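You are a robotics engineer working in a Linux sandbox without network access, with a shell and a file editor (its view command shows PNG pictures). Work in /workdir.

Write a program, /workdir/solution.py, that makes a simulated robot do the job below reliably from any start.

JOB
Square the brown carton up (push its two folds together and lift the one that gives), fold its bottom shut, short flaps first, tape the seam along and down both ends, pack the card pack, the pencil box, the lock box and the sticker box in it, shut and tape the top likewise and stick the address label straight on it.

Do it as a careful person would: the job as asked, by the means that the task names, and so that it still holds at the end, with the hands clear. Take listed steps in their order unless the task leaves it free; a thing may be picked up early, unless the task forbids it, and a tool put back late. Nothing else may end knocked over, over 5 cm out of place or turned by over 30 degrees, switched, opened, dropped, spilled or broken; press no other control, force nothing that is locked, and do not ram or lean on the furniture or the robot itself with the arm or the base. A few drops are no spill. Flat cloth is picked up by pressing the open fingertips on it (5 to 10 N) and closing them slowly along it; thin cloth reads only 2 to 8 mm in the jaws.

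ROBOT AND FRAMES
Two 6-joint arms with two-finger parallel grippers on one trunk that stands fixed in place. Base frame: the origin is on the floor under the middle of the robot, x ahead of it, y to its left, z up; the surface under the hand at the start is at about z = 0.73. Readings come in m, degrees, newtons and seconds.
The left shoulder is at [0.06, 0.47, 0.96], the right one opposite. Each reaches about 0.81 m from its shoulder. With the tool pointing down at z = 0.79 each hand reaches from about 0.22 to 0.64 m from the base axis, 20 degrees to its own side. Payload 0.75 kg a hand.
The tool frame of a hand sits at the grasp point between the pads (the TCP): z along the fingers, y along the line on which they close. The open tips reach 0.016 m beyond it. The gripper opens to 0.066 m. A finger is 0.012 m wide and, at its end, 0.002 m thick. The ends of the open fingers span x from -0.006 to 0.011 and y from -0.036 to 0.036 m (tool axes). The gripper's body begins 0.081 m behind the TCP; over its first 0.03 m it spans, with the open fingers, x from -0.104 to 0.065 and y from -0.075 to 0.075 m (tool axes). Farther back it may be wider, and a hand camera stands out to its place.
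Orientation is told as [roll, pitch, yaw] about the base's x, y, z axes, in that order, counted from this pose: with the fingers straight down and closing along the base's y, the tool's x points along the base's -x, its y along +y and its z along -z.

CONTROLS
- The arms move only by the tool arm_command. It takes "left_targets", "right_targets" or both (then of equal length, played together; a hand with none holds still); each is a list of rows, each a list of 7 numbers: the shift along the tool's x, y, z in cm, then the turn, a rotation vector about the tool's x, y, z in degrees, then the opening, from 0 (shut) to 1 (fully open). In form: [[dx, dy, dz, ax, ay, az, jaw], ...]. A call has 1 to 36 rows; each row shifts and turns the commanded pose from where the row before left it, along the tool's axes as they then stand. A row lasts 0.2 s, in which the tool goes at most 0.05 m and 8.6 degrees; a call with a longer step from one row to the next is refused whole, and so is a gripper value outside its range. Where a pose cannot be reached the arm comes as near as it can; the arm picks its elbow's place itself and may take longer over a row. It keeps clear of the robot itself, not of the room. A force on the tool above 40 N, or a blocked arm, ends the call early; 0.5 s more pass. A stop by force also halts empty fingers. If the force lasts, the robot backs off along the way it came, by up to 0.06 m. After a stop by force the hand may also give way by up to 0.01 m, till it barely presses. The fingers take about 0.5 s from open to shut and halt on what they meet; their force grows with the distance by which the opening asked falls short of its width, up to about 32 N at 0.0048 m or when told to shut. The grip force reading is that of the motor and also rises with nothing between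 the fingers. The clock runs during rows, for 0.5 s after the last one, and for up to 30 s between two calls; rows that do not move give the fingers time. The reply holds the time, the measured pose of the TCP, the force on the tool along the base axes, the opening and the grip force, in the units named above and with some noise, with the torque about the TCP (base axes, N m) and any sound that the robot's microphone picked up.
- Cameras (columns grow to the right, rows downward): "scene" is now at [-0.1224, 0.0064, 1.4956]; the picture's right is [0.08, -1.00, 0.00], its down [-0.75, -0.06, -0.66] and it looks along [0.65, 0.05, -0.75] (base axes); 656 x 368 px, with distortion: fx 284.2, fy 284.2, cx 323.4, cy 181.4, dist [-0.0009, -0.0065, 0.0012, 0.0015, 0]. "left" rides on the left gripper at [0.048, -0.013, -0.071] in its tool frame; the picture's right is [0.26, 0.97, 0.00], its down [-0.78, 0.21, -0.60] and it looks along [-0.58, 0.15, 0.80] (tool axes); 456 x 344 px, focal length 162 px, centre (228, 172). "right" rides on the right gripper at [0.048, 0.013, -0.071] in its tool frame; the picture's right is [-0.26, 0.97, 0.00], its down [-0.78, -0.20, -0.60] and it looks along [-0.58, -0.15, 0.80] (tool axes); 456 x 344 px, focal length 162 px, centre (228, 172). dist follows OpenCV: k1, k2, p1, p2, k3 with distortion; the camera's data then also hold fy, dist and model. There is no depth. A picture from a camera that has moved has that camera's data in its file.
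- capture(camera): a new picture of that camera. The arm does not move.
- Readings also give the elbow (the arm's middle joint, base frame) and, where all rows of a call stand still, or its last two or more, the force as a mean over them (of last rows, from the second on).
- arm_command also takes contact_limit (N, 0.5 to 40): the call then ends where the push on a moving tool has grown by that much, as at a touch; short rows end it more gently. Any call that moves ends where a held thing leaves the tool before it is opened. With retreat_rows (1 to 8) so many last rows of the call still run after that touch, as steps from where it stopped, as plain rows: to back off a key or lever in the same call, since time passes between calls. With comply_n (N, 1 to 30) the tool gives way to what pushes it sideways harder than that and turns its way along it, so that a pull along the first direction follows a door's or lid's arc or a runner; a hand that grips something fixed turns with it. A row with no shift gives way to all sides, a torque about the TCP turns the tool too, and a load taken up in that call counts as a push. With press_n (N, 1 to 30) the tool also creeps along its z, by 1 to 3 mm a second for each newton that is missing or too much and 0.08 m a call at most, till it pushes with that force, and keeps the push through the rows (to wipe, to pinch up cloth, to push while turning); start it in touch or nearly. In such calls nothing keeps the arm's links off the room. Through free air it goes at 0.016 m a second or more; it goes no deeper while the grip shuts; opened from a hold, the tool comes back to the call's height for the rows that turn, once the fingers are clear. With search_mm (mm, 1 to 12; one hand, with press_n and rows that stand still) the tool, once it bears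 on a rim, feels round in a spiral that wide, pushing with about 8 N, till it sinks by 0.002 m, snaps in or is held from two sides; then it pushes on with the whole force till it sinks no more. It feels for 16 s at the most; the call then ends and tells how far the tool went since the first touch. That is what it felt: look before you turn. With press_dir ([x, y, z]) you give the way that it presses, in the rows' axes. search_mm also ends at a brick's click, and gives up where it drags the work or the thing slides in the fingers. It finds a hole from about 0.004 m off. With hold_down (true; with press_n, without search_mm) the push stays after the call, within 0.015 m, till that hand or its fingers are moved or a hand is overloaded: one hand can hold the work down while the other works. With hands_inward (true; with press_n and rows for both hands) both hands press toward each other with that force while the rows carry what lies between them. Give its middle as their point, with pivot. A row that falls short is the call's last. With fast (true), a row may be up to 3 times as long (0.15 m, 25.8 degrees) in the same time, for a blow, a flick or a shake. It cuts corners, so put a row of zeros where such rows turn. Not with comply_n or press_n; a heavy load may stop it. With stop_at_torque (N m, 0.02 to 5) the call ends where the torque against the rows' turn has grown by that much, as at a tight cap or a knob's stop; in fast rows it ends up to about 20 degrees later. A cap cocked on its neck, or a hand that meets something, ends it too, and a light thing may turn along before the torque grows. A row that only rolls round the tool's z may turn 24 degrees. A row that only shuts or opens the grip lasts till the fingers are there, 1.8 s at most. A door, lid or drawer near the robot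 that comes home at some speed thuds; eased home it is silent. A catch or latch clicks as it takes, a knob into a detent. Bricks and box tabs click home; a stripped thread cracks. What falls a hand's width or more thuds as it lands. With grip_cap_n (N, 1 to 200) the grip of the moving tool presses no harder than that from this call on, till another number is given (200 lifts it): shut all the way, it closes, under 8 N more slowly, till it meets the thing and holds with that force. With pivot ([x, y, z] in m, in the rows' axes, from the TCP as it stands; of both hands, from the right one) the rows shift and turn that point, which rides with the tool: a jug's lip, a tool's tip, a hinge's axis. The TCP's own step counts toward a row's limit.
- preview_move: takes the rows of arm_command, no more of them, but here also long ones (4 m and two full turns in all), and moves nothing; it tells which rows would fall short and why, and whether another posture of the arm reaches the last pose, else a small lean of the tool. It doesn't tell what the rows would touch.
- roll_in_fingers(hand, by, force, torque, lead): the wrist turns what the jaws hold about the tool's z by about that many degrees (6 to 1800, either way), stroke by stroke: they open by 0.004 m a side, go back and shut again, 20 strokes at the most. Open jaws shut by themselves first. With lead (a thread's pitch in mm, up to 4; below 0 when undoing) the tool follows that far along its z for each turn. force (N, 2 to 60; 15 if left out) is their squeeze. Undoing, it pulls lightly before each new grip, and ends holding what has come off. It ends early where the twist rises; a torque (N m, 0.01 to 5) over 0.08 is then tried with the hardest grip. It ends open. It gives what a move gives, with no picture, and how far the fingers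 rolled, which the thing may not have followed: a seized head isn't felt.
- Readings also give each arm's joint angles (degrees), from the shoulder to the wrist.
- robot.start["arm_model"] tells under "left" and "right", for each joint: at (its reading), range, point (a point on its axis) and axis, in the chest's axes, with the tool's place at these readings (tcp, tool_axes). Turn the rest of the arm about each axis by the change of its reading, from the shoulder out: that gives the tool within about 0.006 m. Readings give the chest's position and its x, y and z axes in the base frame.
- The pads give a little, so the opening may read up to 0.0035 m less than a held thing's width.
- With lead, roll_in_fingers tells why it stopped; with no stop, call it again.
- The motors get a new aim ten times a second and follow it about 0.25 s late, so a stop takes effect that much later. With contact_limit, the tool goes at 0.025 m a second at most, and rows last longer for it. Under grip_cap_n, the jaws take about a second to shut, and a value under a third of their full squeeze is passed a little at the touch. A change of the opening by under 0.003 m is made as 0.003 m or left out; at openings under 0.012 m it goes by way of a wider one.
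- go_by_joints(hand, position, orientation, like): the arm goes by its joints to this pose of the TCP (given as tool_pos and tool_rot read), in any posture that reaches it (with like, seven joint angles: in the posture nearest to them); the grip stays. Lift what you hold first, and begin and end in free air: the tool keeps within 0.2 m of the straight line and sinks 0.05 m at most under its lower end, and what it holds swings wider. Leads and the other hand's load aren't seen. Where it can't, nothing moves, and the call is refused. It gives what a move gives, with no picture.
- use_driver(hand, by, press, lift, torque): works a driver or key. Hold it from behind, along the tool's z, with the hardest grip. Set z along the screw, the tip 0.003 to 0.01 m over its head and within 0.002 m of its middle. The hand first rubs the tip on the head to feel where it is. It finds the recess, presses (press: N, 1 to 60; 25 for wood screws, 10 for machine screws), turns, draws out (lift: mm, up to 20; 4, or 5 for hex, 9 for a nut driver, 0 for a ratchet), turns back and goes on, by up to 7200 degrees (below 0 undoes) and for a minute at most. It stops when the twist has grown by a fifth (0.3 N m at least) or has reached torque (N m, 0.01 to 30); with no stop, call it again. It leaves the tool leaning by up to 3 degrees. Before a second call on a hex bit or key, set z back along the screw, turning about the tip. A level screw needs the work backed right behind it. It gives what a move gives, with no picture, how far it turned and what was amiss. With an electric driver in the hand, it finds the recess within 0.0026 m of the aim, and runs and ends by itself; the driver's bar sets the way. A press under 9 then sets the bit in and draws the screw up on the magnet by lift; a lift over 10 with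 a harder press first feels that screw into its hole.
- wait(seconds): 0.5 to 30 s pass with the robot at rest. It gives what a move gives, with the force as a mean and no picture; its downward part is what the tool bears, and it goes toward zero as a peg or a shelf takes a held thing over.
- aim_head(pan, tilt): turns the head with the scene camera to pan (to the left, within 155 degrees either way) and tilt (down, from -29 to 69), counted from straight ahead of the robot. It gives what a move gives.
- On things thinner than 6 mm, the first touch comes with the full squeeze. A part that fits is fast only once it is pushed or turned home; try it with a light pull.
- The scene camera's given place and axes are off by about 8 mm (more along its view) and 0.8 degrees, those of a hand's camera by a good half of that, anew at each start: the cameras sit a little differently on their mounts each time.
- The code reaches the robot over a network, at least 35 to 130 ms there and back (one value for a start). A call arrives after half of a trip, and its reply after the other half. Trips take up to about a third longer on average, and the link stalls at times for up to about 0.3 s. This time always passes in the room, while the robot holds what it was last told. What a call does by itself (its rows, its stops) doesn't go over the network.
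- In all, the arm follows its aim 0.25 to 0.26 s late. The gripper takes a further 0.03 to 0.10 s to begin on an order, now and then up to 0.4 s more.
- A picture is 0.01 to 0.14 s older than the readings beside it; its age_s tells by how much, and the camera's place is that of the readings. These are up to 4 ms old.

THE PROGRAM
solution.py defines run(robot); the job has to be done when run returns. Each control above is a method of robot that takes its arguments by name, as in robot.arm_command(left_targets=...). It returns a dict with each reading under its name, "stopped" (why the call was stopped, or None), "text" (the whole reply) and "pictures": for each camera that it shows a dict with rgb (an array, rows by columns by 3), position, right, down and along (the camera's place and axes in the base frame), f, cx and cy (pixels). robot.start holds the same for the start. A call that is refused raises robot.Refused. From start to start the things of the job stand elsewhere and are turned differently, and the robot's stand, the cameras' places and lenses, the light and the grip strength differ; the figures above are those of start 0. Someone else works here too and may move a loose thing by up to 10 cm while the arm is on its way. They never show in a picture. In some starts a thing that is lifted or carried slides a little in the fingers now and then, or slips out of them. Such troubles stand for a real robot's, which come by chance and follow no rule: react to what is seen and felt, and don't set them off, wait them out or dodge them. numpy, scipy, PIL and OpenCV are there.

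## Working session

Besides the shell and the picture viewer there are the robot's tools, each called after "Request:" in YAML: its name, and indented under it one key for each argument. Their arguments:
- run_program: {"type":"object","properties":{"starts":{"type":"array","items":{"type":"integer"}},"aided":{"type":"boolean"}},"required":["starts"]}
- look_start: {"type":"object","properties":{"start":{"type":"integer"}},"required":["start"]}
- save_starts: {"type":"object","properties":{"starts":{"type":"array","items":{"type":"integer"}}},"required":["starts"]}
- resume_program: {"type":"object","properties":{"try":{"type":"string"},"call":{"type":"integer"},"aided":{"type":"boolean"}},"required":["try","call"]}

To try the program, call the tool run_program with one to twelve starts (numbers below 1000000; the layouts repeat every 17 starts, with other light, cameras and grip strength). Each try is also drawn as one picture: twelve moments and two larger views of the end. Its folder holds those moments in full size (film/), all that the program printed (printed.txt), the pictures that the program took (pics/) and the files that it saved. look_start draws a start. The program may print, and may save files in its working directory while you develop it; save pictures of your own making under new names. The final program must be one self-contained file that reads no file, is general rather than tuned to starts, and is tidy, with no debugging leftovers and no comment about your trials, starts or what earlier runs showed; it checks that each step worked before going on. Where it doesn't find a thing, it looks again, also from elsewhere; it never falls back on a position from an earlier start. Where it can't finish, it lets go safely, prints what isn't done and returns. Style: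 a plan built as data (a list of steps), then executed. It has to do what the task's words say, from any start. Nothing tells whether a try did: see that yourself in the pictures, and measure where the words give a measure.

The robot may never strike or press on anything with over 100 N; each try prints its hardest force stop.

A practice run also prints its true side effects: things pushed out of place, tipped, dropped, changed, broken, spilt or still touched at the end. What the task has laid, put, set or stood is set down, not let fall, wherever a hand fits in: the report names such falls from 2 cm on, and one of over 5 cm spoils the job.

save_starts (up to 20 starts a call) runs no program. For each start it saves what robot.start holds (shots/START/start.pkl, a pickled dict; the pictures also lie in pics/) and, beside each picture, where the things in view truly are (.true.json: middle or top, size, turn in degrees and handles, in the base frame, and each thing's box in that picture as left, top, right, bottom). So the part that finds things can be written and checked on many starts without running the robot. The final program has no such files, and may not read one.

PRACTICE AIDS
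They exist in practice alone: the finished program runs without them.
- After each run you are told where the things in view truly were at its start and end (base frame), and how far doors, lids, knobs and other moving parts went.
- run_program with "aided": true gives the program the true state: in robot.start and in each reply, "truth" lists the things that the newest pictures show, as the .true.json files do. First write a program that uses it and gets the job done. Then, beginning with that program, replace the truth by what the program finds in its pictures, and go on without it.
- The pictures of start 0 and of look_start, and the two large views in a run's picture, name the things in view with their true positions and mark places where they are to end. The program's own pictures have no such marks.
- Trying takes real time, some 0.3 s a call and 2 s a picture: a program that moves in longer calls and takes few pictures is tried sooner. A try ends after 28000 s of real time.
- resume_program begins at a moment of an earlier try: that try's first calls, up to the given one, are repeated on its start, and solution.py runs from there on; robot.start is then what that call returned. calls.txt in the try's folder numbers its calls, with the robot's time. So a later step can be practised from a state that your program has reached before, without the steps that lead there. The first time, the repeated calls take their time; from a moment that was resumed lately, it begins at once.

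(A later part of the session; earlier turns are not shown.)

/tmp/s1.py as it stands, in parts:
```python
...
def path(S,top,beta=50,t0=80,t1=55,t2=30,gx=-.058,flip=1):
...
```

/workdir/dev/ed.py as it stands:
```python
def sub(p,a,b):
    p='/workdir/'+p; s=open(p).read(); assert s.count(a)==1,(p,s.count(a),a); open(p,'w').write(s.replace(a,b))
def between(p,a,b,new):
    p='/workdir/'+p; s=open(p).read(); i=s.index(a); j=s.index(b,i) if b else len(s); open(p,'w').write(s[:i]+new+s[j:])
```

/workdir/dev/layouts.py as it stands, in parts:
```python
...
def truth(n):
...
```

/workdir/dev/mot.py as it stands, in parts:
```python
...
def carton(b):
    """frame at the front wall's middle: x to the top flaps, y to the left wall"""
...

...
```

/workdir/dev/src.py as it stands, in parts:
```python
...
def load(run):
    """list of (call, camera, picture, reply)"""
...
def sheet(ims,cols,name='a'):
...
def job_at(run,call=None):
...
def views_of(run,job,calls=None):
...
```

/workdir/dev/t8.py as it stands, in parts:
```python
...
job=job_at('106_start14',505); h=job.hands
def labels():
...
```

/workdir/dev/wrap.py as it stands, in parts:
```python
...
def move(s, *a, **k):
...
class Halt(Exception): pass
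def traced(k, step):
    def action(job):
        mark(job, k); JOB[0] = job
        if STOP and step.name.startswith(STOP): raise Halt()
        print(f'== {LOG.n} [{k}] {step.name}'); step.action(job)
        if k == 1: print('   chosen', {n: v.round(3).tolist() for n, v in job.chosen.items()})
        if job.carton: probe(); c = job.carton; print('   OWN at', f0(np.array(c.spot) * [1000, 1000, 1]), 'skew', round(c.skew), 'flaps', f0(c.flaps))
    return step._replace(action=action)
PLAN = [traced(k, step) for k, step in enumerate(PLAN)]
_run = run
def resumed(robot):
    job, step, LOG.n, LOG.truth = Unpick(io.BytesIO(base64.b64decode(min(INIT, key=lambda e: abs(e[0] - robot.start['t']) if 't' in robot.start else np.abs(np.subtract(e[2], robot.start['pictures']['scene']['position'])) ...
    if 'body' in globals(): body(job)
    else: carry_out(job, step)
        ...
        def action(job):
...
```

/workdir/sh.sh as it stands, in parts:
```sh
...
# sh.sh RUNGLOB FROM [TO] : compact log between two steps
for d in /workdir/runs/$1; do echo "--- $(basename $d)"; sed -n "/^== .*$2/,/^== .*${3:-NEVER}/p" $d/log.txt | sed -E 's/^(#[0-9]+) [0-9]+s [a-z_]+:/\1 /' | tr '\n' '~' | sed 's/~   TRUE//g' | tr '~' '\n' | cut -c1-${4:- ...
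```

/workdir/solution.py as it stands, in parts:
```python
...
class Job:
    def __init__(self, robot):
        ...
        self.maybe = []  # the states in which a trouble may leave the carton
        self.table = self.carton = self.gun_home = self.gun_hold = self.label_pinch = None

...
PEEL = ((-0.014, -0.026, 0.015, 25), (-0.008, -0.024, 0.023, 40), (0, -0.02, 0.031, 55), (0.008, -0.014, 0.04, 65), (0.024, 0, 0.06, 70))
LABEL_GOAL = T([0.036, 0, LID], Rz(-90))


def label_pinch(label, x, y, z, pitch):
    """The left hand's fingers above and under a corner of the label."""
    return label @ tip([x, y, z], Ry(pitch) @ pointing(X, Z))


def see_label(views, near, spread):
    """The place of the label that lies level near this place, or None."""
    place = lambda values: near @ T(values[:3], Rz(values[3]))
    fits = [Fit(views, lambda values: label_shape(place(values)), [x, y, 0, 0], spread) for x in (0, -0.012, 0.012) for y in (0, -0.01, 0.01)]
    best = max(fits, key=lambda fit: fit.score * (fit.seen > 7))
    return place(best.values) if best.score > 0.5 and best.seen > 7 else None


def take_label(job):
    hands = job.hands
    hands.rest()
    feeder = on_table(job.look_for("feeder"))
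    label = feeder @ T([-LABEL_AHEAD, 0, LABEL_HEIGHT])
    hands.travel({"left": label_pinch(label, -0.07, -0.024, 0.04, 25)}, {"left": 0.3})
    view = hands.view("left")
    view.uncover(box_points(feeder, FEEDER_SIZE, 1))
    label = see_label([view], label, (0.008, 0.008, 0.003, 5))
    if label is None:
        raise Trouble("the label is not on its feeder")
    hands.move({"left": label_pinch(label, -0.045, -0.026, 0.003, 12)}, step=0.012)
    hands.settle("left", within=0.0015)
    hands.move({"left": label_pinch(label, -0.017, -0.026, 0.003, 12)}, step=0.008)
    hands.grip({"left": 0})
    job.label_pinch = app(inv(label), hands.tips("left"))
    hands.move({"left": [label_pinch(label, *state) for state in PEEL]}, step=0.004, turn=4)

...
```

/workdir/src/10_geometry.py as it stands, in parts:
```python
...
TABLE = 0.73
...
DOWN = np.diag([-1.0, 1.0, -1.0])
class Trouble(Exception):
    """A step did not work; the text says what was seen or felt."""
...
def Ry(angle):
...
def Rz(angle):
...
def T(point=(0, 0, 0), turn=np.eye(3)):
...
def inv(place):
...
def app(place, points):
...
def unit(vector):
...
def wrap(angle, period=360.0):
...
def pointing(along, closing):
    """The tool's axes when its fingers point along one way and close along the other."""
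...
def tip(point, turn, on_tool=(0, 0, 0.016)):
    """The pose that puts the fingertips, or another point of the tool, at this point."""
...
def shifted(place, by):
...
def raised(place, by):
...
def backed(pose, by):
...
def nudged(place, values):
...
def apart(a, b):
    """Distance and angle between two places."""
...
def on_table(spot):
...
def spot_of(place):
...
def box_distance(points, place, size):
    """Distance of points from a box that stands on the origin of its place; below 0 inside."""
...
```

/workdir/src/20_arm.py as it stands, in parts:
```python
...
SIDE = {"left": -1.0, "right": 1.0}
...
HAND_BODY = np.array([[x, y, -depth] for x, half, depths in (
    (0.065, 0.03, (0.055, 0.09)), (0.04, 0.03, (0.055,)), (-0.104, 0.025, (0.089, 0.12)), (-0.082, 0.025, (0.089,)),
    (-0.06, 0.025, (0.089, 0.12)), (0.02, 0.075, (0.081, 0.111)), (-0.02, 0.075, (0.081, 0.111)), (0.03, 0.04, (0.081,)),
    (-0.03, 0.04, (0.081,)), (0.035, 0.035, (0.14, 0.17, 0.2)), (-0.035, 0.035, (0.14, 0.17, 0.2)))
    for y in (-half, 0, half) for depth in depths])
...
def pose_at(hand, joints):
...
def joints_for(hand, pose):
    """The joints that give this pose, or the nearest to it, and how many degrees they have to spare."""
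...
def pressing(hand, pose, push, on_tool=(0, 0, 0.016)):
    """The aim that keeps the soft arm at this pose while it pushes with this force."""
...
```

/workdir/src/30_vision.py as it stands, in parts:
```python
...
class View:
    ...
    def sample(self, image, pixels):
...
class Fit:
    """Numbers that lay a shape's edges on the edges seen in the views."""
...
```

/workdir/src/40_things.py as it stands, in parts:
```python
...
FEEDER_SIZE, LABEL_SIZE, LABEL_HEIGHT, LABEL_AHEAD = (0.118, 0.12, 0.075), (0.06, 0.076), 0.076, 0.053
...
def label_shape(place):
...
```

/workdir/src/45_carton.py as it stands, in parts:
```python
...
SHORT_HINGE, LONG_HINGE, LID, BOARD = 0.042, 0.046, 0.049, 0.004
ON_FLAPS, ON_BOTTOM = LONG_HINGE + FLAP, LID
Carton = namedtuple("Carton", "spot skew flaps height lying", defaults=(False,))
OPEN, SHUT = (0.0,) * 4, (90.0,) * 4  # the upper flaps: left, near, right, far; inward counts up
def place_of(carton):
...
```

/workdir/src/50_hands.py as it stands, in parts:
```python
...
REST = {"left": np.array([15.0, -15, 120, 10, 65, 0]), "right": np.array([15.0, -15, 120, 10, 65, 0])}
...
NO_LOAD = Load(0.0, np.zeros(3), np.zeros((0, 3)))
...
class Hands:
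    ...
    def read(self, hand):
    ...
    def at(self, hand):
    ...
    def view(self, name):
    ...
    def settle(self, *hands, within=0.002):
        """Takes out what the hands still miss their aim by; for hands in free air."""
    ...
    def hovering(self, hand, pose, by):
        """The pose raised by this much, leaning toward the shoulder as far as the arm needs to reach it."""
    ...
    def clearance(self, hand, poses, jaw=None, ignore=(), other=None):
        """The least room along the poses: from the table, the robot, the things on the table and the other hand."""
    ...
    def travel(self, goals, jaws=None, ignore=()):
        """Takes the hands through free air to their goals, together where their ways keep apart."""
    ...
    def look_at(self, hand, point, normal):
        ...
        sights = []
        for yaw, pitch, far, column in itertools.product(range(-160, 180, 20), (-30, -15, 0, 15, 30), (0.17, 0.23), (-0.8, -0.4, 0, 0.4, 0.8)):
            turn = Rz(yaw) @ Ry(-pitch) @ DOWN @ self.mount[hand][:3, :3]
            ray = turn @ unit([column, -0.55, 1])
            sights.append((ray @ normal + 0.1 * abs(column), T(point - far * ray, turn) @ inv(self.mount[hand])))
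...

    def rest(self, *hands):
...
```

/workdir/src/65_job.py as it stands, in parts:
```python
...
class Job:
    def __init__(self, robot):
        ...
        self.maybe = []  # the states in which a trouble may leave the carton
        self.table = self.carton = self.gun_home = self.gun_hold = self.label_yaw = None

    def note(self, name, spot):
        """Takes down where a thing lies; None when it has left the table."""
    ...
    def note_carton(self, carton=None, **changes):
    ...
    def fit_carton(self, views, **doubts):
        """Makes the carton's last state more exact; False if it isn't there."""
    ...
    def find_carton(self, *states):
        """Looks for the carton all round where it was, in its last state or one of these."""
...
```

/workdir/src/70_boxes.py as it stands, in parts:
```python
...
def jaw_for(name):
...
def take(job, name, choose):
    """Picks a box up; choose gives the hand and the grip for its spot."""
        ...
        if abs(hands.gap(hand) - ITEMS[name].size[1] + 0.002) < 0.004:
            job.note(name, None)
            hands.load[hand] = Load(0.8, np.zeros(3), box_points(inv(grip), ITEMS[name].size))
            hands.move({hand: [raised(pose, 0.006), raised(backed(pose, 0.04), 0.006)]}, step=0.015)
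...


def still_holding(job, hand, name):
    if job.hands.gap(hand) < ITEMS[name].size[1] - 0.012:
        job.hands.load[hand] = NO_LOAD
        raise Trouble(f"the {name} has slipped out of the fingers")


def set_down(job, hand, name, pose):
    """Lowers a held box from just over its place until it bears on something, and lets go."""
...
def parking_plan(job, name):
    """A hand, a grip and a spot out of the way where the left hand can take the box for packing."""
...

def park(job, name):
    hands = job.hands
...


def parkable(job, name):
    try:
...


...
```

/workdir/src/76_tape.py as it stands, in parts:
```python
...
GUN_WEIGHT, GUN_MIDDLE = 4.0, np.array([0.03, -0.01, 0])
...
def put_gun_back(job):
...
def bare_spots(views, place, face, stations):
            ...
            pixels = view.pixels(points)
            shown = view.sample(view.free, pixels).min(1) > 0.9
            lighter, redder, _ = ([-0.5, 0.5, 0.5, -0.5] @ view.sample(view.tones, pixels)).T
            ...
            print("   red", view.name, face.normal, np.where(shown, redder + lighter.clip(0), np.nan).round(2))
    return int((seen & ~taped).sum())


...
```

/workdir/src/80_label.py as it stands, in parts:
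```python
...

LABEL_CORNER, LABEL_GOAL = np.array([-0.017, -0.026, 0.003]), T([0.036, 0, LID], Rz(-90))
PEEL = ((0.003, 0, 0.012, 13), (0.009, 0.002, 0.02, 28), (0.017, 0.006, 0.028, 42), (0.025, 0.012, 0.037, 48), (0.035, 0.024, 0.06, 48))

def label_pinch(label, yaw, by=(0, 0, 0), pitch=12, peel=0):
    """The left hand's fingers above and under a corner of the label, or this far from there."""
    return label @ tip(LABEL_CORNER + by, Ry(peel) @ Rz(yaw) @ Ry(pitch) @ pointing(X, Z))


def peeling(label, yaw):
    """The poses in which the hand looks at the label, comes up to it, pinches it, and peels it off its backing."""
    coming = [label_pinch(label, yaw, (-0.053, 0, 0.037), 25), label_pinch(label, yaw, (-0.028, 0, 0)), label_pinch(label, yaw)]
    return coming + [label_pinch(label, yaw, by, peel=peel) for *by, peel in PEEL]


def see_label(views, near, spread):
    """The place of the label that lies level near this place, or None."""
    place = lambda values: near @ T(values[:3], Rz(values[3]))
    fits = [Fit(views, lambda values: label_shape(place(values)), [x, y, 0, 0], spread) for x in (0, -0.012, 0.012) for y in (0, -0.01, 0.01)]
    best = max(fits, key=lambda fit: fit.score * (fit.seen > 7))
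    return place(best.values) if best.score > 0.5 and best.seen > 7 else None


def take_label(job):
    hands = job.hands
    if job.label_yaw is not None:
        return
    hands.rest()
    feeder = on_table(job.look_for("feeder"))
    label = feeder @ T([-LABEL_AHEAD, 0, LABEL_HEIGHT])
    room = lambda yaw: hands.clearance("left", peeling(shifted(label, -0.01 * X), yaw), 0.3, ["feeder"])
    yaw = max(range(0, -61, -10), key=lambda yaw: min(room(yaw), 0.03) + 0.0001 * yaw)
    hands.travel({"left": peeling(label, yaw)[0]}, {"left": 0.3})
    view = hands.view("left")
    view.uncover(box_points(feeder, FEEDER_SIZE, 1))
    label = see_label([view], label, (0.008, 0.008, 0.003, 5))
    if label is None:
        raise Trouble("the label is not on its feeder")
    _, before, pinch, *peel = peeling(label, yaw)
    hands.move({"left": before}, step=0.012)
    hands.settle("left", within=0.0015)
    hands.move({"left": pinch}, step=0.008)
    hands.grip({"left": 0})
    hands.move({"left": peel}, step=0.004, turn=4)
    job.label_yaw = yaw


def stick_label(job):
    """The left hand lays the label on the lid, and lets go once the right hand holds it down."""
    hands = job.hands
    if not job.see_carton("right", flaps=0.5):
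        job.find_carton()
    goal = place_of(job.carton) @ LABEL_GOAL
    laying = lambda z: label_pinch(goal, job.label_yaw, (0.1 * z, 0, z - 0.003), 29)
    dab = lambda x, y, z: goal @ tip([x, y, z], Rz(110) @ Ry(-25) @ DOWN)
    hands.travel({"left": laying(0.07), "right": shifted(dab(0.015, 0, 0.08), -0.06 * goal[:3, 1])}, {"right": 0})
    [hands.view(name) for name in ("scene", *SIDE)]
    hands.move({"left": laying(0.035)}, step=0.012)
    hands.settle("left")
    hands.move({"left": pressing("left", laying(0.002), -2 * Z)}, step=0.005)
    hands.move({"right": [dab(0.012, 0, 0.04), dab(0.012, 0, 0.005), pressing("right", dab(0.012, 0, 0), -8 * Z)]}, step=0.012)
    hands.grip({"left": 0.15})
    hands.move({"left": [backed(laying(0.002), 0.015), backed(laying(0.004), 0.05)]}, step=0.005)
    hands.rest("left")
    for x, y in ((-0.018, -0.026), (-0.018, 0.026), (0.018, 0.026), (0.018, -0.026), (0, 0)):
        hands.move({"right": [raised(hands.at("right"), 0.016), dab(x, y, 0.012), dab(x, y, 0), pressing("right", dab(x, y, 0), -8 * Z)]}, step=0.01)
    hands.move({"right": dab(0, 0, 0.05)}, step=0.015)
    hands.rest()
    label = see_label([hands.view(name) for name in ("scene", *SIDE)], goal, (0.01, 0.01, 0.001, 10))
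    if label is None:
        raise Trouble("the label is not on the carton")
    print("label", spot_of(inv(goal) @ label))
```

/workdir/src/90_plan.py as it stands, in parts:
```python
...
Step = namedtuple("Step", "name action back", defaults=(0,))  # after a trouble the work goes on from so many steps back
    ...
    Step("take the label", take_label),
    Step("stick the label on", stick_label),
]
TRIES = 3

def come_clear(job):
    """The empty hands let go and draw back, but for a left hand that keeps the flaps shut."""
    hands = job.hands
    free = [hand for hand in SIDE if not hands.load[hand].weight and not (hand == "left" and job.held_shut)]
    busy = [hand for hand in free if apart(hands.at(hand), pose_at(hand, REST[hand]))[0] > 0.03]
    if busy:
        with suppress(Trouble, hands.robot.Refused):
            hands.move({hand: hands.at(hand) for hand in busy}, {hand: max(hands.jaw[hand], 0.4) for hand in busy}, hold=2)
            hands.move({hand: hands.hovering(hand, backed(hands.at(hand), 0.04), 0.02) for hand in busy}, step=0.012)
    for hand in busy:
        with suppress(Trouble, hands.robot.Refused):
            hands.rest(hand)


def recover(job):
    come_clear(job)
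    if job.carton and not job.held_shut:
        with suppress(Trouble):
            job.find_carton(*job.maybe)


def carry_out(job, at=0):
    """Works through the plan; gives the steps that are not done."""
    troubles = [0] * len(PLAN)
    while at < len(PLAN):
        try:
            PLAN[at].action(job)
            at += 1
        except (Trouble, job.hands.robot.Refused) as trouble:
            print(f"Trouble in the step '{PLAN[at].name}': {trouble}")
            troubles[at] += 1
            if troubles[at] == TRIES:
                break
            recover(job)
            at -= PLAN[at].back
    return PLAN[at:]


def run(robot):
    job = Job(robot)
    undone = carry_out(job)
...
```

```bash
cd /workdir && cat > /tmp/e.py <<'E'
exec(open('/workdir/dev/ed.py').read())
between('src/80_label.py','LABEL_CORNER, LABEL_GOAL','def see_label','''LABEL_GOAL = T([0.036, 0, LID], Rz(-90))
PEEL = ((0.003, 0, 0.012, 12), (0.009, -0.002, 0.02, 25), (0.017, -0.006, 0.028, 36), (0.025, -0.012, 0.04, 40), (0.03, -0.02, 0.065, 40))


def label_pinch(label, corner, yaw, by=(0, 0, 0), pitch=12, peel=0):
    """The left hand's fingers above and under the label's left (1) or right (-1) corner, or this far from there."""
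    point = np.add([-0.017, 0.026, 0.003], by) * [1, corner, 1]
    return label @ tip(point, Ry(peel) @ Rz(yaw) @ Ry(pitch) @ pointing(X, -corner * Z))


def peeling(label, pinch):
    """The poses in which the hand looks at the label, comes up to it, pinches it, and peels it off its backing."""
    coming = [label_pinch(label, *pinch, (-0.053, 0, 0.037), 25), label_pinch(label, *pinch, (-0.028, 0, 0)), label_pinch(label, *pinch)]
    return coming + [label_pinch(label, *pinch, by, peel=peel) for *by, peel in PEEL]


def laying(goal, pinch, height):
    return label_pinch(goal, *pinch, (0.1 * height, 0, height - 0.003), 30)


def best_pinch(job, label):
    """The corner and the hand's yaw that leave the most room, at the feeder and on the carton."""
    hands, goal = job.hands, place_of(job.carton) @ LABEL_GOAL

    def room(pinch):
        ways = peeling(label, pinch), [laying(goal, pinch, height) for height in (0.07, 0.035, 0)]
        swing = max(np.abs(np.diff([joints_for("left", pose)[0] for pose in way], axis=0)).max() for way in ways)
        return min(0.035, 0.001 * (85 - swing), hands.clearance("left", ways[0], 0.3, ["feeder"]), hands.clearance("left", ways[1], 0, ["carton"]))

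    return max(itertools.product((-1, 1), range(10, -81, -10)), key=lambda pinch: room(pinch) - 0.00005 * abs(pinch[1]))


''')
sub('src/80_label.py','''    room = lambda yaw: hands.clearance("left", peeling(shifted(label, -0.01 * X), yaw), 0.3, ["feeder"])
    yaw = max(range(0, -61, -10), key=lambda yaw: min(room(yaw), 0.03) + 0.0001 * yaw)
    hands.travel({"left": peeling(label, yaw)[0]}, {"left": 0.3})''','''    pinch = best_pinch(job, label)
    hands.travel({"left": peeling(label, pinch)[0]}, {"left": 0.3})''')
sub('src/80_label.py','_, before, pinch, *peel = peeling(label, yaw)','_, before, on, *peel = peeling(label, pinch)')
sub('src/80_label.py','hands.move({"left": pinch}, step=0.008)','hands.move({"left": on}, step=0.008)')
sub('src/80_label.py','job.label_yaw = yaw','job.label_pinch = pinch')
sub('src/80_label.py','job.label_yaw is not None','job.label_pinch is not None')
sub('src/80_label.py','''    laying = lambda z: label_pinch(goal, job.label_yaw, (0.1 * z, 0, z - 0.003), 29)
''','''    over = partial(laying, goal, job.label_pinch)
''')
s=open('/workdir/src/80_label.py').read(); a,b=s.split('def stick_label'); b=b.replace('laying(0','over(0'); open('/workdir/src/80_label.py','w').write(a+'def stick_label'+b)
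sub('src/65_job.py','self.label_yaw = None','self.label_pinch = None')
E
python3 /tmp/e.py; sed -i 's/ job.__dict__.setdefault("label_yaw", None);//' dev/wrap.py
cat > dev/t9.py <<'E'
from t8 import *
for s,label in labels():
    out=[]
    for spot in ([.37,-.085,60],[.39,-.115,50],[.40,-.1,45]):
        job.note_carton(Carton(np.array(spot),0.,SHUT,ON_BOTTOM)); h.room={'carton':h.room['carton']}
        p=best_pinch(job,label); goal=place_of(job.carton)@LABEL_GOAL
        ways = peeling(label, p), [laying(goal, p, height) for height in (0.07, 0.035, 0)]
        swing = max(np.abs(np.diff([joints_for("left", pose)[0] for pose in way], axis=0)).max() for way in ways)
        fd=box_distance(np.vstack([app(q,HAND_BODY) for q in ways[0]]),label@T([LABEL_AHEAD,0,-LABEL_HEIGHT]),FEEDER_SIZE).min()
        out.append(f"{p} sw {swing:.0f} pk {1000*h.clearance('left',ways[0],.3):.0f} lay {1000*h.clearance('left',ways[1],0,['carton']):.0f} {1000*box_distance(app(ways[1][2],HAND_BODY),*h.room['carton'][0]).min():.0f} fd {fd*1000:.0f}")
    print(s,' | '.join(out))
E
cd dev && python3 t9.py
```

```text
0 (1, -60) sw 30 pk 37 lay 94 19 fd 75 | (1, -60) sw 30 pk 37 lay 94 19 fd 75 | (1, -60) sw 30 pk 37 lay 94 19 fd 75
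1 (1, -60) sw 33 pk 38 lay 94 19 fd 75 | (1, -60) sw 33 pk 38 lay 94 19 fd 75 | (1, -60) sw 33 pk 38 lay 94 19 fd 75
2 (1, -50) sw 33 pk 38 lay 94 11 fd 80 | (1, -50) sw 33 pk 38 lay 94 11 fd 80 | (1, -50) sw 33 pk 38 lay 94 11 fd 80
3 (1, -70) sw 25 pk 38 lay 94 34 fd 70 | (1, -70) sw 25 pk 38 lay 82 34 fd 70 | (1, -70) sw 25 pk 38 lay 54 34 fd 70
4 (1, -50) sw 32 pk 38 lay 94 11 fd 80 | (1, -50) sw 32 pk 38 lay 94 11 fd 80 | (1, -50) sw 32 pk 38 lay 94 11 fd 80
5 (1, -50) sw 37 pk 38 lay 94 11 fd 80 | (1, -50) sw 37 pk 38 lay 94 11 fd 80 | (1, -50) sw 37 pk 38 lay 94 11 fd 80
6 (1, -80) sw 22 pk 38 lay 94 47 fd 65 | (1, -80) sw 22 pk 38 lay 33 47 fd 65 | (-1, -40) sw 34 pk -2 lay 56 14 fd 30
7 (1, -50) sw 42 pk 38 lay 94 11 fd 80 | (1, -50) sw 42 pk 38 lay 94 11 fd 80 | (1, -50) sw 42 pk 38 lay 94 11 fd 80
8 (1, -40) sw 50 pk 38 lay 89 9 fd 85 | (-1, -10) sw 41 pk 38 lay 47 9 fd 71 | (1, -40) sw 50 pk 38 lay 94 9 fd 85
9 (1, -40) sw 40 pk 38 lay 89 9 fd 85 | (1, -40) sw 40 pk 38 lay 94 9 fd 85 | (1, -40) sw 40 pk 38 lay 94 9 fd 85
10 (1, -60) sw 24 pk 38 lay 94 19 fd 75 | (1, -60) sw 24 pk 38 lay 94 19 fd 75 | (1, -60) sw 24 pk 38 lay 94 19 fd 75
11 (1, -40) sw 36 pk 38 lay 89 9 fd 85 | (-1, 0) sw 38 pk 38 lay 44 9 fd 83 | (-1, 0) sw 38 pk 38 lay 56 9 fd 83
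12 (1, -40) sw 39 pk 36 lay 89 9 fd 85 | (-1, -10) sw 43 pk 35 lay 47 9 fd 71 | (1, -40) sw 39 pk 36 lay 94 9 fd 85
13 (1, -80) sw 23 pk 26 lay 94 47 fd 65 | (1, -80) sw 23 pk 28 lay 33 47 fd 65 | (-1, -50) sw 39 pk -23 lay 45 11 fd 17
14 (1, -40) sw 43 pk 38 lay 89 9 fd 85 | (-1, 0) sw 32 pk 38 lay 44 9 fd 83 | (-1, 0) sw 32 pk 38 lay 56 9 fd 83
15 (1, -60) sw 28 pk 38 lay 94 19 fd 75 | (1, -60) sw 28 pk 38 lay 94 19 fd 75 | (1, -70) sw 24 pk 38 lay 54 34 fd 70
16 (1, -40) sw 36 pk 38 lay 89 9 fd 85 | (1, -40) sw 36 pk 38 lay 94 9 fd 85 | (1, -40) sw 36 pk 38 lay 94 9 fd 85
```

```bash
cd /workdir && cat > /tmp/e.py <<'E'
exec(open('/workdir/dev/ed.py').read())
between('src/80_label.py','def label_pinch','def see_label','''def label_pinch(label, yaw, by=(0, 0, 0), pitch=12, peel=0):
    """The left hand's fingers above and under the label's left front corner, or this far from there."""
    return label @ tip(np.add([-0.017, 0.026, 0.003], by), Ry(peel) @ Rz(yaw) @ Ry(pitch) @ pointing(X, -Z))


def peeling(label, yaw):
    """The poses in which the hand looks at the label, comes up to it, pinches it, and peels it off its backing."""
    coming = [label_pinch(label, yaw, (-0.053, 0.01, 0.037), 25), label_pinch(label, yaw, (-0.028, 0, 0)), label_pinch(label, yaw)]
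    return coming + [label_pinch(label, yaw, by, peel=peel) for *by, peel in PEEL]


def laying(goal, yaw, height):
    return label_pinch(goal, yaw, (0.1 * height, 0, height - 0.003), 30)


def best_yaw(job, label):
    """The way to come at the label that leaves the hand the most room, at the feeder and on the carton."""
    hands, goal = job.hands, place_of(job.carton) @ LABEL_GOAL

    def room(yaw):
        ways = peeling(label, yaw), [laying(goal, yaw, height) for height in (0.07, 0.035, 0)]
        swing = max(np.abs(np.diff([joints_for("left", pose)[0] for pose in way], axis=0)).max() for way in ways)
        return min(0.035, 0.001 * (85 - swing), hands.clearance("left", ways[0], 0.3, ["feeder"]), hands.clearance("left", ways[1], 0, ["carton"]))

    return max(range(-20, -91, -5), key=lambda yaw: room(yaw) - 0.00005 * abs(yaw + 50))


''')
s=open('/workdir/src/80_label.py').read()
s=s.replace('pinch = best_pinch(job, label)','yaw = best_yaw(job, label)').replace('peeling(label, pinch)','peeling(label, yaw)').replace('job.label_pinch = pinch','job.label_yaw = yaw').replace('job.label_pinch','job.label_yaw').replace('before, on, *peel','before, pinch, *peel').replace('{"left": on}','{"left": pinch}')
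s=s.replace('shifted(dab(0.015, 0, 0.08)','shifted(dab(0.006, -0.006, 0.08)').replace('[dab(0.012, 0, 0.04), dab(0.012, 0, 0.005), pressing("right", dab(0.012, 0, 0), -8 * Z)]','[dab(0.006, -0.006, 0.04), dab(0.006, -0.006, 0.005), pressing("right", dab(0.006, -0.006, 0), -8 * Z)]')
open('/workdir/src/80_label.py','w').write(s)
sub('src/65_job.py','self.label_pinch = None','self.label_yaw = None')
E
python3 /tmp/e.py; sed -i 's/job.__dict__.setdefault("maybe", \[\]);/job.__dict__.setdefault("maybe", []); job.__dict__.setdefault("label_yaw", None);/' dev/wrap.py
./rs.sh "106_start0:204 106_start5:268" "
def body(job):
    job.taped=True
    for f in (check_tape, take_label, stick_label):
        print('==',LOG.n,f.__name__); mark(job, 11); f(job); probe(); print(LOG.fresh.get('address label'))
"
```

```text
runs/106_start0 204 t 353.2
runs/106_start5 268 t 467.5
```

Request:
resume_program:
  try: "106_start0"
  call: 204
  aided: true

```text
start 0: the program ran to its end; ended at 417 s after 40 calls; force stops 0; side effects: none; picture: runs/110_start0/film.png
truly, at the start (base frame, m): card pack middle [0.397, 0.423, 0.742], turned -14.0 degrees; brown carton inside top [0.407, 0.0, 0.808], turned -134.0 degrees; pencil box middle [0.278, 0.277, 0.739], turned 106.0 degrees; lock box middle [0.389, 0.323, 0.746], turned -43.0 degrees; sticker box middle [0.323, 0.151, 0.744], turned -155.0 degrees; address label middle [0.429, 0.184, 0.806], turned -79.0 degrees; brown carton front bottom flap middle [0.375, 0.031, 0.732], turned to 0.0 degrees (shut 90.0, open 0.0); brown carton left bottom flap middle [0.399, 0.05, 0.738], turned to 0.0 degrees (shut 90.0, open 0.0); brown carton back bottom flap middle [0.272, -0.078, 0.741], turned to 0.0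 degrees (shut 90.0, open 0.0); brown carton left wall middle [0.457, -0.005, 0.738], turned to 2.0 degrees (shut 90.0, open 0.0); brown carton back wall middle [0.333, -0.136, 0.741], turned to 178.0 degrees (shut 90.0, open 0.0); brown carton left top flap middle [0.515, -0.06, 0.738], turned to 0.0 degrees (shut 90.0, open 0.0); brown carton front top flap middle [0.497, -0.085, 0.732], turned to 0.0 degrees (shut 90.0, open 0.0); brown carton back top flap middle [0.393, -0.193, 0.741], turned to 0.0 degrees (shut 90.0, open 0.0); label feeder middle [0.481, 0.194, 0.767], turned -79.0 degrees; carton leaflet middle [0.728, -0.15, 0.863], turned -93.0 degrees
truly, at the end (base frame, m): brown carton middle [0.332, -0.154, 0.851], turned -29.0 degrees; card pack middle [0.397, 0.423, 0.742], turned -14.0 degrees; brown carton inside top [0.37, -0.087, 0.891], turned -29.0 degrees; pencil box middle [0.278, 0.277, 0.739], turned 106.0 degrees; lock box middle [0.389, 0.323, 0.746], turned -43.0 degrees; sticker box middle [0.323, 0.151, 0.744], turned -155.0 degrees; address label middle [0.398, -0.057, 0.899], turned -118.0 degrees; brown carton front bottom flap middle [0.351, -0.12, 0.897], turned to 90.2 degrees (shut 90.0, open 0.0); brown carton right bottom flap middle [0.433, -0.12, 0.893], turned to 90.0 degrees (shut 90.0, open 0.0); red tape gun middle [0.428, -0.468, 0.759], turned 4.0 degrees; brown carton right wall middle [0.466, -0.14, 0.851], turned to 87.5 degrees (shut 90.0, open 0.0); brown carton front top flap middle [0.333, -0.153, 0.768], turned to 2.0 degrees (shut 90.0, open 0.0); label feeder middle [0.481, 0.194, 0.767], turned -79.0 degrees; brown carton back bottom flap middle [0.394, -0.056, 0.897], turned to 90.3 degrees (shut 90.0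, open 0.0); brown carton left bottom flap middle [0.312, -0.056, 0.893], turned to 90.0 degrees (shut 90.0, open 0.0); brown carton right top flap middle [0.465, -0.14, 0.772], turned to 0.7 degrees (shut 90.0, open 0.0)
truly, parts that move: brown carton front bottom flap turns from 90 (shut) to 0 (open) degrees: 0 at the start, -13 to 90.3 on the way, 90.2 at the end; brown carton left bottom flap turns from 90 (shut) to 0 (open) degrees: 0 at the start, -3.1 to 111.3 on the way, 90 at the end; brown carton back bottom flap turns from 90 (shut) to 0 (open) degrees: 0 at the start, -10.9 to 90.3 on the way, 90.3 at the end; brown carton left wall turns from 90 (shut) to 0 (open) degrees: 2 at the start, 2 to 135 on the way, 87.5 at the end; brown carton back wall turns from 90 (shut) to 0 (open) degrees: 178 at the start, 45 to 178 on the way, 92.5 at the end; brown carton left top flap turns from 90 (shut) to 0 (open) degrees: 0 at the start, -0.5 to 0 on the way, -0.4 at the end; brown carton front top flap turns from 90 (shut) to 0 (open) degrees: 0 at the start, -0.1 to 8.8 on the way, 2 at the end; brown carton back top flap turns from 90 (shut) to 0 (open) degrees: 0 at the start, -1.6 to 4 on the way, 0.3 at the end
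```

```bash
cd /workdir; cat runs/110*/log.txt | cut -c1-170 | sed -E 's/^(#[0-9]+) [0-9]+s /\1 /' | grep -vE '^\s+(File|~|\^)'
```

```text
== 204 check_tape
#205 look_at:travel r 567,-203,899 e 0,2,2 F -9,-4,1 g 0.0 | 
   red right [-0. -1. -0.] [ nan  nan 0.29]
   red scene [0. 0. 1.] [0.25 0.25 0.23 0.22 0.22 0.2  0.17 0.19 0.17 0.2  0.23 0.32]
   red left [0. 0. 1.] [nan nan nan nan nan nan nan nan nan nan nan nan]
   red right [0. 0. 1.] [nan nan nan nan nan nan nan nan nan nan nan nan]
   red scene [0. 1. 0.] [0.29 0.28 0.27]
   red left [0. 1. 0.] [nan nan nan]
#209 check_tape:travel r 350,-360,996 e 3,0,3 F 4,2,1 g 0.0 | 
   TRUE  BBF=90 FBF=90 LBF=90 RBF=90 RW=88 at 376,-83,893 yaw 64
{'name': 'address label', 'centre': [0.429, 0.184, 0.806], 'size': [0.076, 0.06, 0.0], 'yaw': -79.0, 'tilt': 0, 'foot_top_z': [0.805, 0.806]}
== 210 take_label
#211 take_label:travel l 343,362,991 e -4,1,-3 F 1,-0,-0 g 8.4 | r 349,-361,996 e 2,-0,2 F 5,0,1 g 0.0 | 
#213 take_label:travel l 340,219,850 e -1,2,-2 F 2,0,2 g 19.5 | 
#215 take_label:move l 357,214,815 e -1,-0,-2 F -1,0,4 g 19.5 | 
#216 take_label:settle l 357,214,815 e -1,-0,-2 F -2,1,-1 g 19.5 | 
#217 take_label:settle l 358,215,815 e 0,1,-1 F -2,0,-5 g 19.5 | 
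#218 take_label:move l 384,220,815 e -1,1,-2 F -3,0,-4 g 19.5 | 
#219 take_label:grip l 385,220,815 e -1,0,-1 F -3,0,-0 g 0.0 | 
#220 take_label:move l 422,208,883 e -0,1,-3 F -1,-1,-4 g 0.0 | 
   TRUE  BBF=90 FBF=90 LBF=90 LW=88 RBF=90 at 376,-83,893 yaw 64
{'name': 'address label', 'centre': [0.452, 0.171, 0.85], 'size': [0.076, 0.06, 0.0], 'yaw': -86.0, 'tilt': 52, 'foot_top_z': [0.821, 0.88]}
== 221 stick_label
#224 stick_label:travel l 386,-9,980 e -1,2,1 F -4,6,0 g 0.0 | r 362,-119,997 e 2,1,2 F -4,-4,-1 g 0.0 | 
#228 stick_label:move l 385,-7,944 e 0,2,0 F 2,-0,2 g 0.0 | 
#229 stick_label:move l 383,-7,917 e 2,-1,12 F 0,2,10 g 0.0 | 
#230 stick_label:move r 388,-66,919 e 5,6,21 F -2,-2,19 g 0.0 | 
#231 stick_label:grip l 384,-6,917 e 3,-0,12 F 0,1,-0 g 10.1 | 
#232 stick_label:move l 379,37,933 e -1,1,-5 F 5,-4,-4 g 10.1 | 
#233 stick_label:travel l 346,361,993 e -1,0,-1 F 4,-2,0 g 10.1 | 
#234 stick_label:move r 358,-70,919 e 5,9,19 F 2,2,17 g 0.0 | 
#235 stick_label:move r 382,-24,919 e 5,9,23 F -0,-0,17 g 0.0 | 
#236 stick_label:move r 415,-42,919 e 6,7,23 F -2,-1,16 g 0.0 | 
#237 stick_label:move r 392,-87,919 e 7,8,20 F -0,2,17 g 0.0 | 
#238 stick_label:move r 386,-57,919 e 5,7,22 F -3,-3,17 g 0.0 | 
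#239 stick_label:move r 386,-57,961 e 1,2,-4 F 2,1,-3 g 0.0 | 
#240 stick_label:travel l 344,362,992 e -3,2,-1 F 2,-0,0 g 10.1 | r 350,-360,995 e 3,1,1 F 4,1,0 g 0.0 | 
label [ 0.008 -0.004 -2.53 ]
   TRUE  BBF=90 FBF=90 FTF=2 LBF=90 RBF=90 RW=88 at 372,-88,893 yaw 62
{'name': 'address label', 'centre': [0.398, -0.057, 0.899], 'size': [0.076, 0.06, 0.0], 'yaw': -118.0, 'tilt': 0, 'foot_top_z': [0.898, 0.9]}
real 99
```

```bash
cd /workdir && python3 - <<'E'
import sys; sys.path.insert(0,'/workdir/dev')
from src import *
L=load('110_start0'); print([(x[0]+204,x[1]) for x in L])
g=lambda n:[x for x in L if x[0]+204==n][0][2]['rgb']
up=lambda a:cv2.resize(a,(456,344),interpolation=cv2.INTER_CUBIC)
sc=lambda n:up(g(n)[90:262,215:443])
sheet([g(214),sc(225),g(226),g(227),sc(241),g(207+1)],3)
E
```

```text
[(204, 'scene'), (206, 'scene'), (207, 'left'), (208, 'right'), (210, 'scene'), (212, 'scene'), (214, 'left'), (221, 'scene'), (222, 'scene'), (223, 'right'), (225, 'scene'), (226, 'left'), (227, 'right'), (241, 'scene'), (242, 'left'), (243, 'right'), (244, 'scene')]
```

View /workdir/v/a.png

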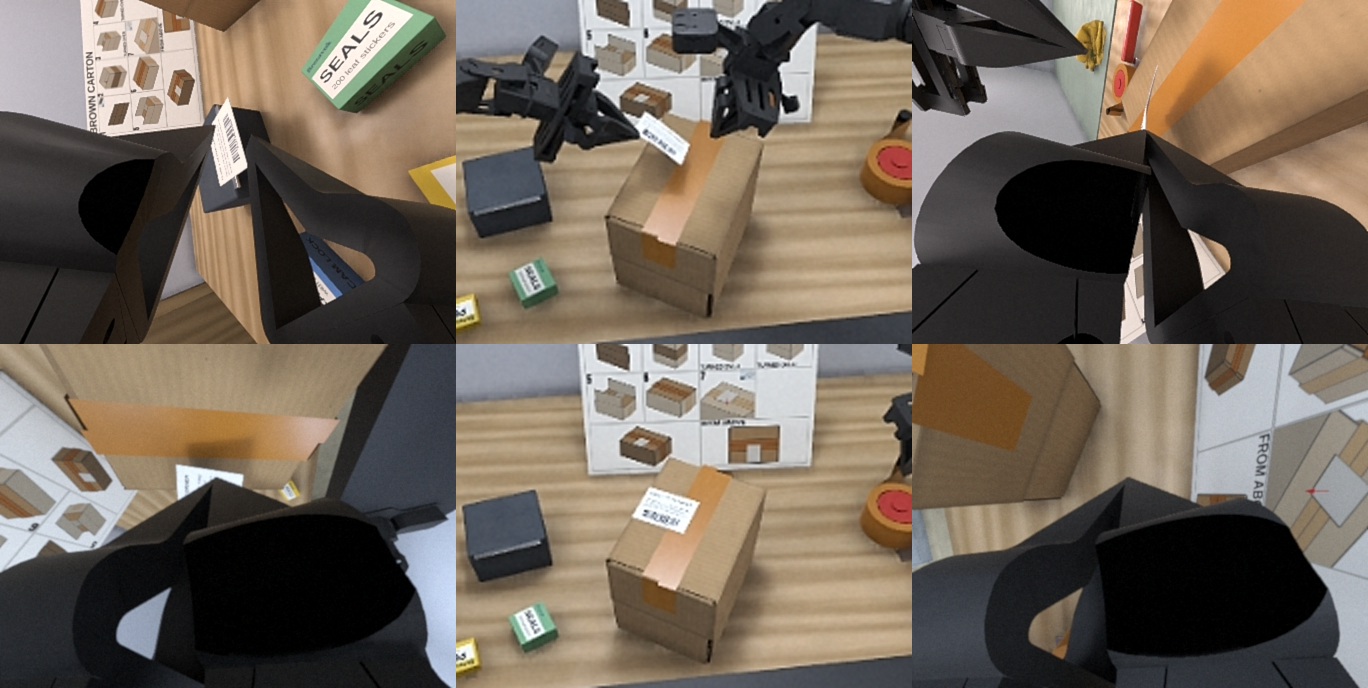

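```bash
cd /workdir && cat > /tmp/e.py <<'E'
exec(open('/workdir/dev/ed.py').read())
sub('src/50_hands.py','(0.17, 0.23), (-0.8, -0.4, 0, 0.4, 0.8)','(0.2, 0.26), (-0.7, -0.35, 0, 0.35, 0.7)')
sub('src/50_hands.py','unit([column, -0.55, 1])','unit([column, -0.45, 1])')
between('src/76_tape.py','            shown = view.sample','    return int((seen','''            free = view.sample(view.free, pixels) > 0.9
            shown = free[:, 1:3].all(1) & free[:, ::3].any(1)
            tones, beside = view.sample(view.tones, pixels), free[:, ::3, None] + 1e-6
            lighter, redder, _ = (tones[:, 1:3].mean(1) - (tones[:, ::3] * beside).sum(1) / beside.sum(1)).T
            seen, taped = seen | shown, taped | shown & (redder + lighter.clip(0) > 0.1)
            print("   red", view.name, face.normal, np.where(shown, redder + lighter.clip(0), np.nan).round(2)) if shown.any() else 0
''')
sub('src/80_label.py','T([0.036, 0, LID], Rz(-90))','T([0.031, 0, LID], Rz(-90))')
between('src/80_label.py','def see_label','def take_label','''def see_label(views, near, spread):
    """How the label lies in this place's frame, or None if it isn't near; the spread is for its shift and its turn."""
    place = lambda values: nudged(T(), values)
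    fits = [Fit(views, lambda values: label_shape(near @ place(values)), [x, y, 0, 0, 0, 0], spread)
            for x in (0, -0.012, 0.012) for y in (0, -0.01, 0.01)]
    best = max(fits, key=lambda fit: fit.score * (fit.seen > 5))
    print("   label fit", round(best.score, 2), best.seen, best.values)
    return place(best.values) if best.score > 0.5 and best.seen > 5 else None


''')
sub('src/80_label.py','''    label = see_label([view], label, (0.008, 0.008, 0.003, 5))
    if label is None:
        raise Trouble("the label is not on its feeder")
    _, before, pinch, *peel = peeling(label, yaw)
''','''    seen = see_label([view], label, (0.008, 0.008, 0.003, 0.3, 0.3, 5))
    if seen is None:
        raise Trouble("the label is not on its feeder")
    _, before, pinch, *peel = peeling(label @ seen, yaw)
''')
between('src/80_label.py','def stick_label',None,'''def stick_label(job):
    """The left hand lays the label on the lid, and lets go once the right hand holds it down."""
    hands, yaw = job.hands, job.label_yaw
    if yaw is None:
        return
    goal = lambda: place_of(job.carton) @ LABEL_GOAL
    dab = lambda x, y, z: goal() @ tip([x, y, z], Rz(110) @ Ry(-25) @ DOWN)
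    hands.travel({"left": laying(goal(), yaw, 0.07), "right": shifted(dab(0, 0, 0.11), -0.09 * goal()[:3, 1])}, {"right": 1})
    views = [hands.view(name) for name in ("scene", "right")]
    seen = see_label(views, hands.at("left") @ inv(label_pinch(T(), yaw)), (0.004, 0.004, 0.005, 10, 10, 6))
    if seen is None:
        job.label_yaw = None
        raise Trouble("the label is not in the hand")
    if not job.fit_carton(views, flaps=0.5):
        raise Trouble("the carton is not where it was")
    aim = goal() @ inv(raised(on_table(spot_of(seen)), -TABLE))
    hands.move({"left": laying(aim, yaw, 0.035)}, step=0.012)
    hands.settle("left")
    hands.move({"left": laying(aim, yaw, 0.005)}, step=0.005)
    hands.move({"right": [dab(0.006, -0.006, 0.04), dab(0.006, -0.006, 0.005), pressing("right", dab(0.006, -0.006, 0), -8 * Z)]}, {"right": 0}, step=0.012)
    hands.grip({"left": 0.15})
    job.label_yaw = None
    hands.move({"left": [backed(laying(aim, yaw, 0.005), 0.015), backed(laying(aim, yaw, 0.007), 0.05)]}, step=0.005)
    hands.rest("left")


def rub_label(job):
    """Presses the label on all over, and sees that it lies straight."""
    hands = job.hands
    hands.move({"right": raised(hands.at("right"), 0.05)}, step=0.015)
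    hands.rest()
    for rubbed in (False, True):
        views = [hands.view(name) for name in ("scene", *SIDE)]
        job.fit_carton(views, flaps=0.5)
        goal = place_of(job.carton) @ LABEL_GOAL
        seen = see_label(views, goal, (0.01, 0.01, 0.002, 1, 1, 10))
        if seen is None:
            raise Trouble("the label is not on the carton")
        if not rubbed:
            dab = lambda x, y, z: goal @ tip(app(seen, [x, y, 0]) * [1, 1, 0] + z * Z, Rz(110) @ Ry(-25) @ DOWN)
            hands.travel({"right": dab(0, 0, 0.04)}, {"right": 0})
            for x, y in ((-0.018, -0.026), (-0.018, 0.024), (0.018, 0.024), (0.018, -0.026), (0, 0)):
                hands.move({"right": [raised(hands.at("right"), 0.016), dab(x, y, 0.012), dab(x, y, 0), pressing("right", dab(x, y, 0), -8 * Z)]}, step=0.01)
            hands.move({"right": dab(0, 0, 0.05)}, step=0.015)
            hands.rest()
    if abs(spot_of(seen)[2]) > 10:
        raise Trouble("the label lies askew")

''')
sub('src/90_plan.py','''    Step("stick the label on", stick_label),
''','''    Step("stick the label on", stick_label, 1),
    Step("rub the label down", rub_label),
''')
# --- a box in the hand goes back to where it lay
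sub('src/70_boxes.py','''            job.note(name, None)
            hands.load[hand] =''','''            job.carried = (hand, name, pose, job.spots[name])
            job.note(name, None)
            hands.load[hand] =''')
between('src/70_boxes.py','def park(','def parkable','''def put_down(job, hand, name, pose, spot):
    hands = job.hands
    hands.travel({hand: raised(pose, 0.02)})
    set_down(job, hand, name, pose)
    job.note(name, spot)
    hands.move({hand: backed(pose, 0.05)}, step=0.02)
    if hand == "right":
        hands.rest(hand)


def park(job, name):
    hand, grip, spot = take(job, name, lambda: parking_plan(job, name))
    put_down(job, hand, name, on_table(spot) @ grip, spot)


''')
sub('src/70_boxes.py','''    hands.load[hand] = NO_LOAD
    hands.grip({hand: jaw_for(name)})
''','''    hands.load[hand], job.carried = NO_LOAD, None
    hands.grip({hand: jaw_for(name)})
''')
sub('src/65_job.py','self.table = self.carton = ','self.table = self.carton = self.carried = ')
between('src/90_plan.py','def come_clear',None,'''def come_clear(job):
    """A box in a hand goes back to its place. The empty hands draw back, but for a left hand that keeps the flaps shut or has the label."""
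    hands = job.hands
    if job.carried and hands.load[job.carried[0]].weight:
        with suppress(Trouble, hands.robot.Refused):
            put_down(job, *job.carried)
    engaged = {"left": job.held_shut or job.label_yaw is not None, "right": False}
    free = [hand for hand in SIDE if not hands.load[hand].weight and not engaged[hand]]
    busy = [hand for hand in free if apart(hands.at(hand), pose_at(hand, REST[hand]))[0] > 0.03]
    if busy:
        with suppress(Trouble, hands.robot.Refused):
            hands.move({hand: hands.at(hand) for hand in busy}, {hand: max(hands.jaw[hand], 0.4) for hand in busy}, hold=2)
            hands.move({hand: hands.hovering(hand, backed(hands.at(hand), 0.04), 0.02) for hand in busy}, step=0.012)
    for hand in busy:
        with suppress(Trouble, hands.robot.Refused):
            hands.rest(hand)


def recover(job):
    come_clear(job)
    if job.carton and not job.held_shut:
        with suppress(Trouble):
            job.find_carton(*job.maybe)


def carry_out(job, at=0):
    """Works through the plan; gives the steps that are not done."""
    troubles = [0] * len(PLAN)
    while at < len(PLAN):
        try:
            PLAN[at].action(job)
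            at += 1
        except (Trouble, job.hands.robot.Refused, ArithmeticError, LookupError, ValueError) as trouble:
            print(f"Trouble in the step '{PLAN[at].name}': {trouble}")
            troubles[at] += 1
            if troubles[at] == TRIES:
                break
            recover(job)
            at -= PLAN[at].back
    return PLAN[at:]


def let_go(job):
    """Leaves the table with empty hands."""
    if job.gun_home is not None and job.hands.load["right"].weight == GUN_WEIGHT:
        with suppress(Trouble, job.hands.robot.Refused):
            put_gun_back(job)
    job.held_shut = False
    come_clear(job)


def run(robot):
    job = Job(robot)
    undone = carry_out(job)
    let_go(job)
    print("Not done: " + "; ".join(step.name for step in undone) if undone else "The job is done.")
''')
E
python3 /tmp/e.py; python3 - <<'E'
s=open('/workdir/dev/wrap.py').read()
s=s.replace('job.__dict__.setdefault("label_yaw", None);','job.__dict__.setdefault("label_yaw", None); job.__dict__.setdefault("carried", None);')
s=s.replace("""        print(f'== {LOG.n} [{k}] {step.name}'); step.action(job)
""","""        print(f'== {LOG.n} [{k}] {step.name}')
        try: step.action(job)
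        except (ArithmeticError, LookupError, ValueError): traceback.print_exc(file=sys.stdout); raise
        if 'label' in step.name: print('   LABEL', {k: v for k, v in LOG.truth.get('address label', {}).items() if k in ('centre', 'yaw', 'tilt')})
""")
open('/workdir/dev/wrap.py','w').write(s)
E
cat > dev/t10.py <<'E'
import sys; sys.path.insert(0,'/workdir/dev')
from src import *
job=job_at('110_start0',221); h=job.hands; yaw=job.label_yaw
L=[i for i in pickle.load(open('/workdir/runs/110_start0/log.pkl','rb')) if i[0]!='joints']
V=views_of('110_start0',job,(21,23)); h.reading=V[0].reply
near=h.at("left") @ inv(label_pinch(T(), yaw))
for vs in (V,V[:1]): seen=see_label(vs,near,(0.004, 0.004, 0.005, 10, 10, 6)); print(spot_of(seen))
t=[t for t in V[0].reply['truth'] if 'address' in t['name']]; print(t, app(inv(near),t[0]['centre']))
print('absent:',see_label(views_of('110_start0',job,(18,19)),near,(0.004, 0.004, 0.005, 10, 10, 6)))
print('absent:',see_label(views_of('110_start0',job,(6,)),place_of(job.carton)@LABEL_GOAL,(0.01, 0.01, 0.002, 1, 1, 10)))
print('there:',see_label(views_of('110_start0',job,(37,38,39)),place_of(job.carton)@LABEL_GOAL,(0.01, 0.01, 0.002, 1, 1, 10)) is not None)
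E
python3 dev/t10.py; sed -n 14,48p src/40_things.py
```

```text
   label fit 0.85 7 [ 0.012 -0.005 -0.008 15.196  7.841 -0.033]
[ 0.012 -0.005  1.008]
   label fit 0.55 4 [ 0.001 -0.002  0.001  4.519  4.783 -1.138]
FEEDER_SIZE, LABEL_SIZE, LABEL_HEIGHT, LABEL_AHEAD = (0.118, 0.12, 0.075), (0.06, 0.076), 0.076, 0.053
LEAFLET_SIZE = (0.19, 0.42, 0.28)
FLAT_SIZE, FLAT_MIDDLE = (0.244, 0.36, 0.013), T([0, -0.075, 0])
GUN_HEIGHT, ROLL, ROLL_RADIUS, HUB_RADIUS = 0.029, np.array([0.033, 0.007, 0]), 0.056, 0.038
HANDLE = T([-0.0905, -0.017, -0.015]), (0.125, 0.022, 0.03)
NO_FACES = np.zeros((0, 4, 3))


def plain(lines):
    return np.tile(lines, (1, 2, 1))


def outline(faces):
    return plain(np.stack([faces, np.roll(faces, -1, axis=1)], 2).reshape(-1, 2, 3))


def joined(shapes):
    return tuple(np.concatenate(part) for part in zip(*shapes))


def rectangle(place, size):
    return app(place, np.array([[1, 1, 0], [-1, 1, 0], [-1, -1, 0], [1, -1, 0]]) * [size[0] / 2, size[1] / 2, 0])


def box_shape(place, size):
    """Edges and faces of a box that stands on the origin of its place."""
    low, high = rectangle(place, size), rectangle(place @ T(size[2] * Z), size)
    after, before = [1, 2, 3, 0], [3, 0, 1, 2]
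    edges = [(low, low[after], low[before], high), (high, high[after], high[before], low), (low, high, low[after], low[before])]
    return np.vstack([np.stack(edge, 1) for edge in edges]), np.vstack([[high], np.stack([low, low[after], high[after], high], 1)])


def label_shape(place):
    return outline(np.array([rectangle(place, LABEL_SIZE)])), NO_FACES
Traceback (most recent call last):
  File "/workdir/dev/t10.py", line 7, in <module>
    for vs in (V,V[:1]): seen=see_label(vs,near,(0.004, 0.004, 0.005, 10, 10, 6)); print(spot_of(seen))
                                                                                         ~~~~~~~^^^^^^
  File "/workdir/src/10_geometry.py", line 120, in spot_of
    return np.array([place[0, 3], place[1, 3], np.degrees(np.arctan2(place[1, 0], place[0, 0]))])
                     ~~~~~^^^^^^
TypeError: 'NoneType' object is not subscriptable
```

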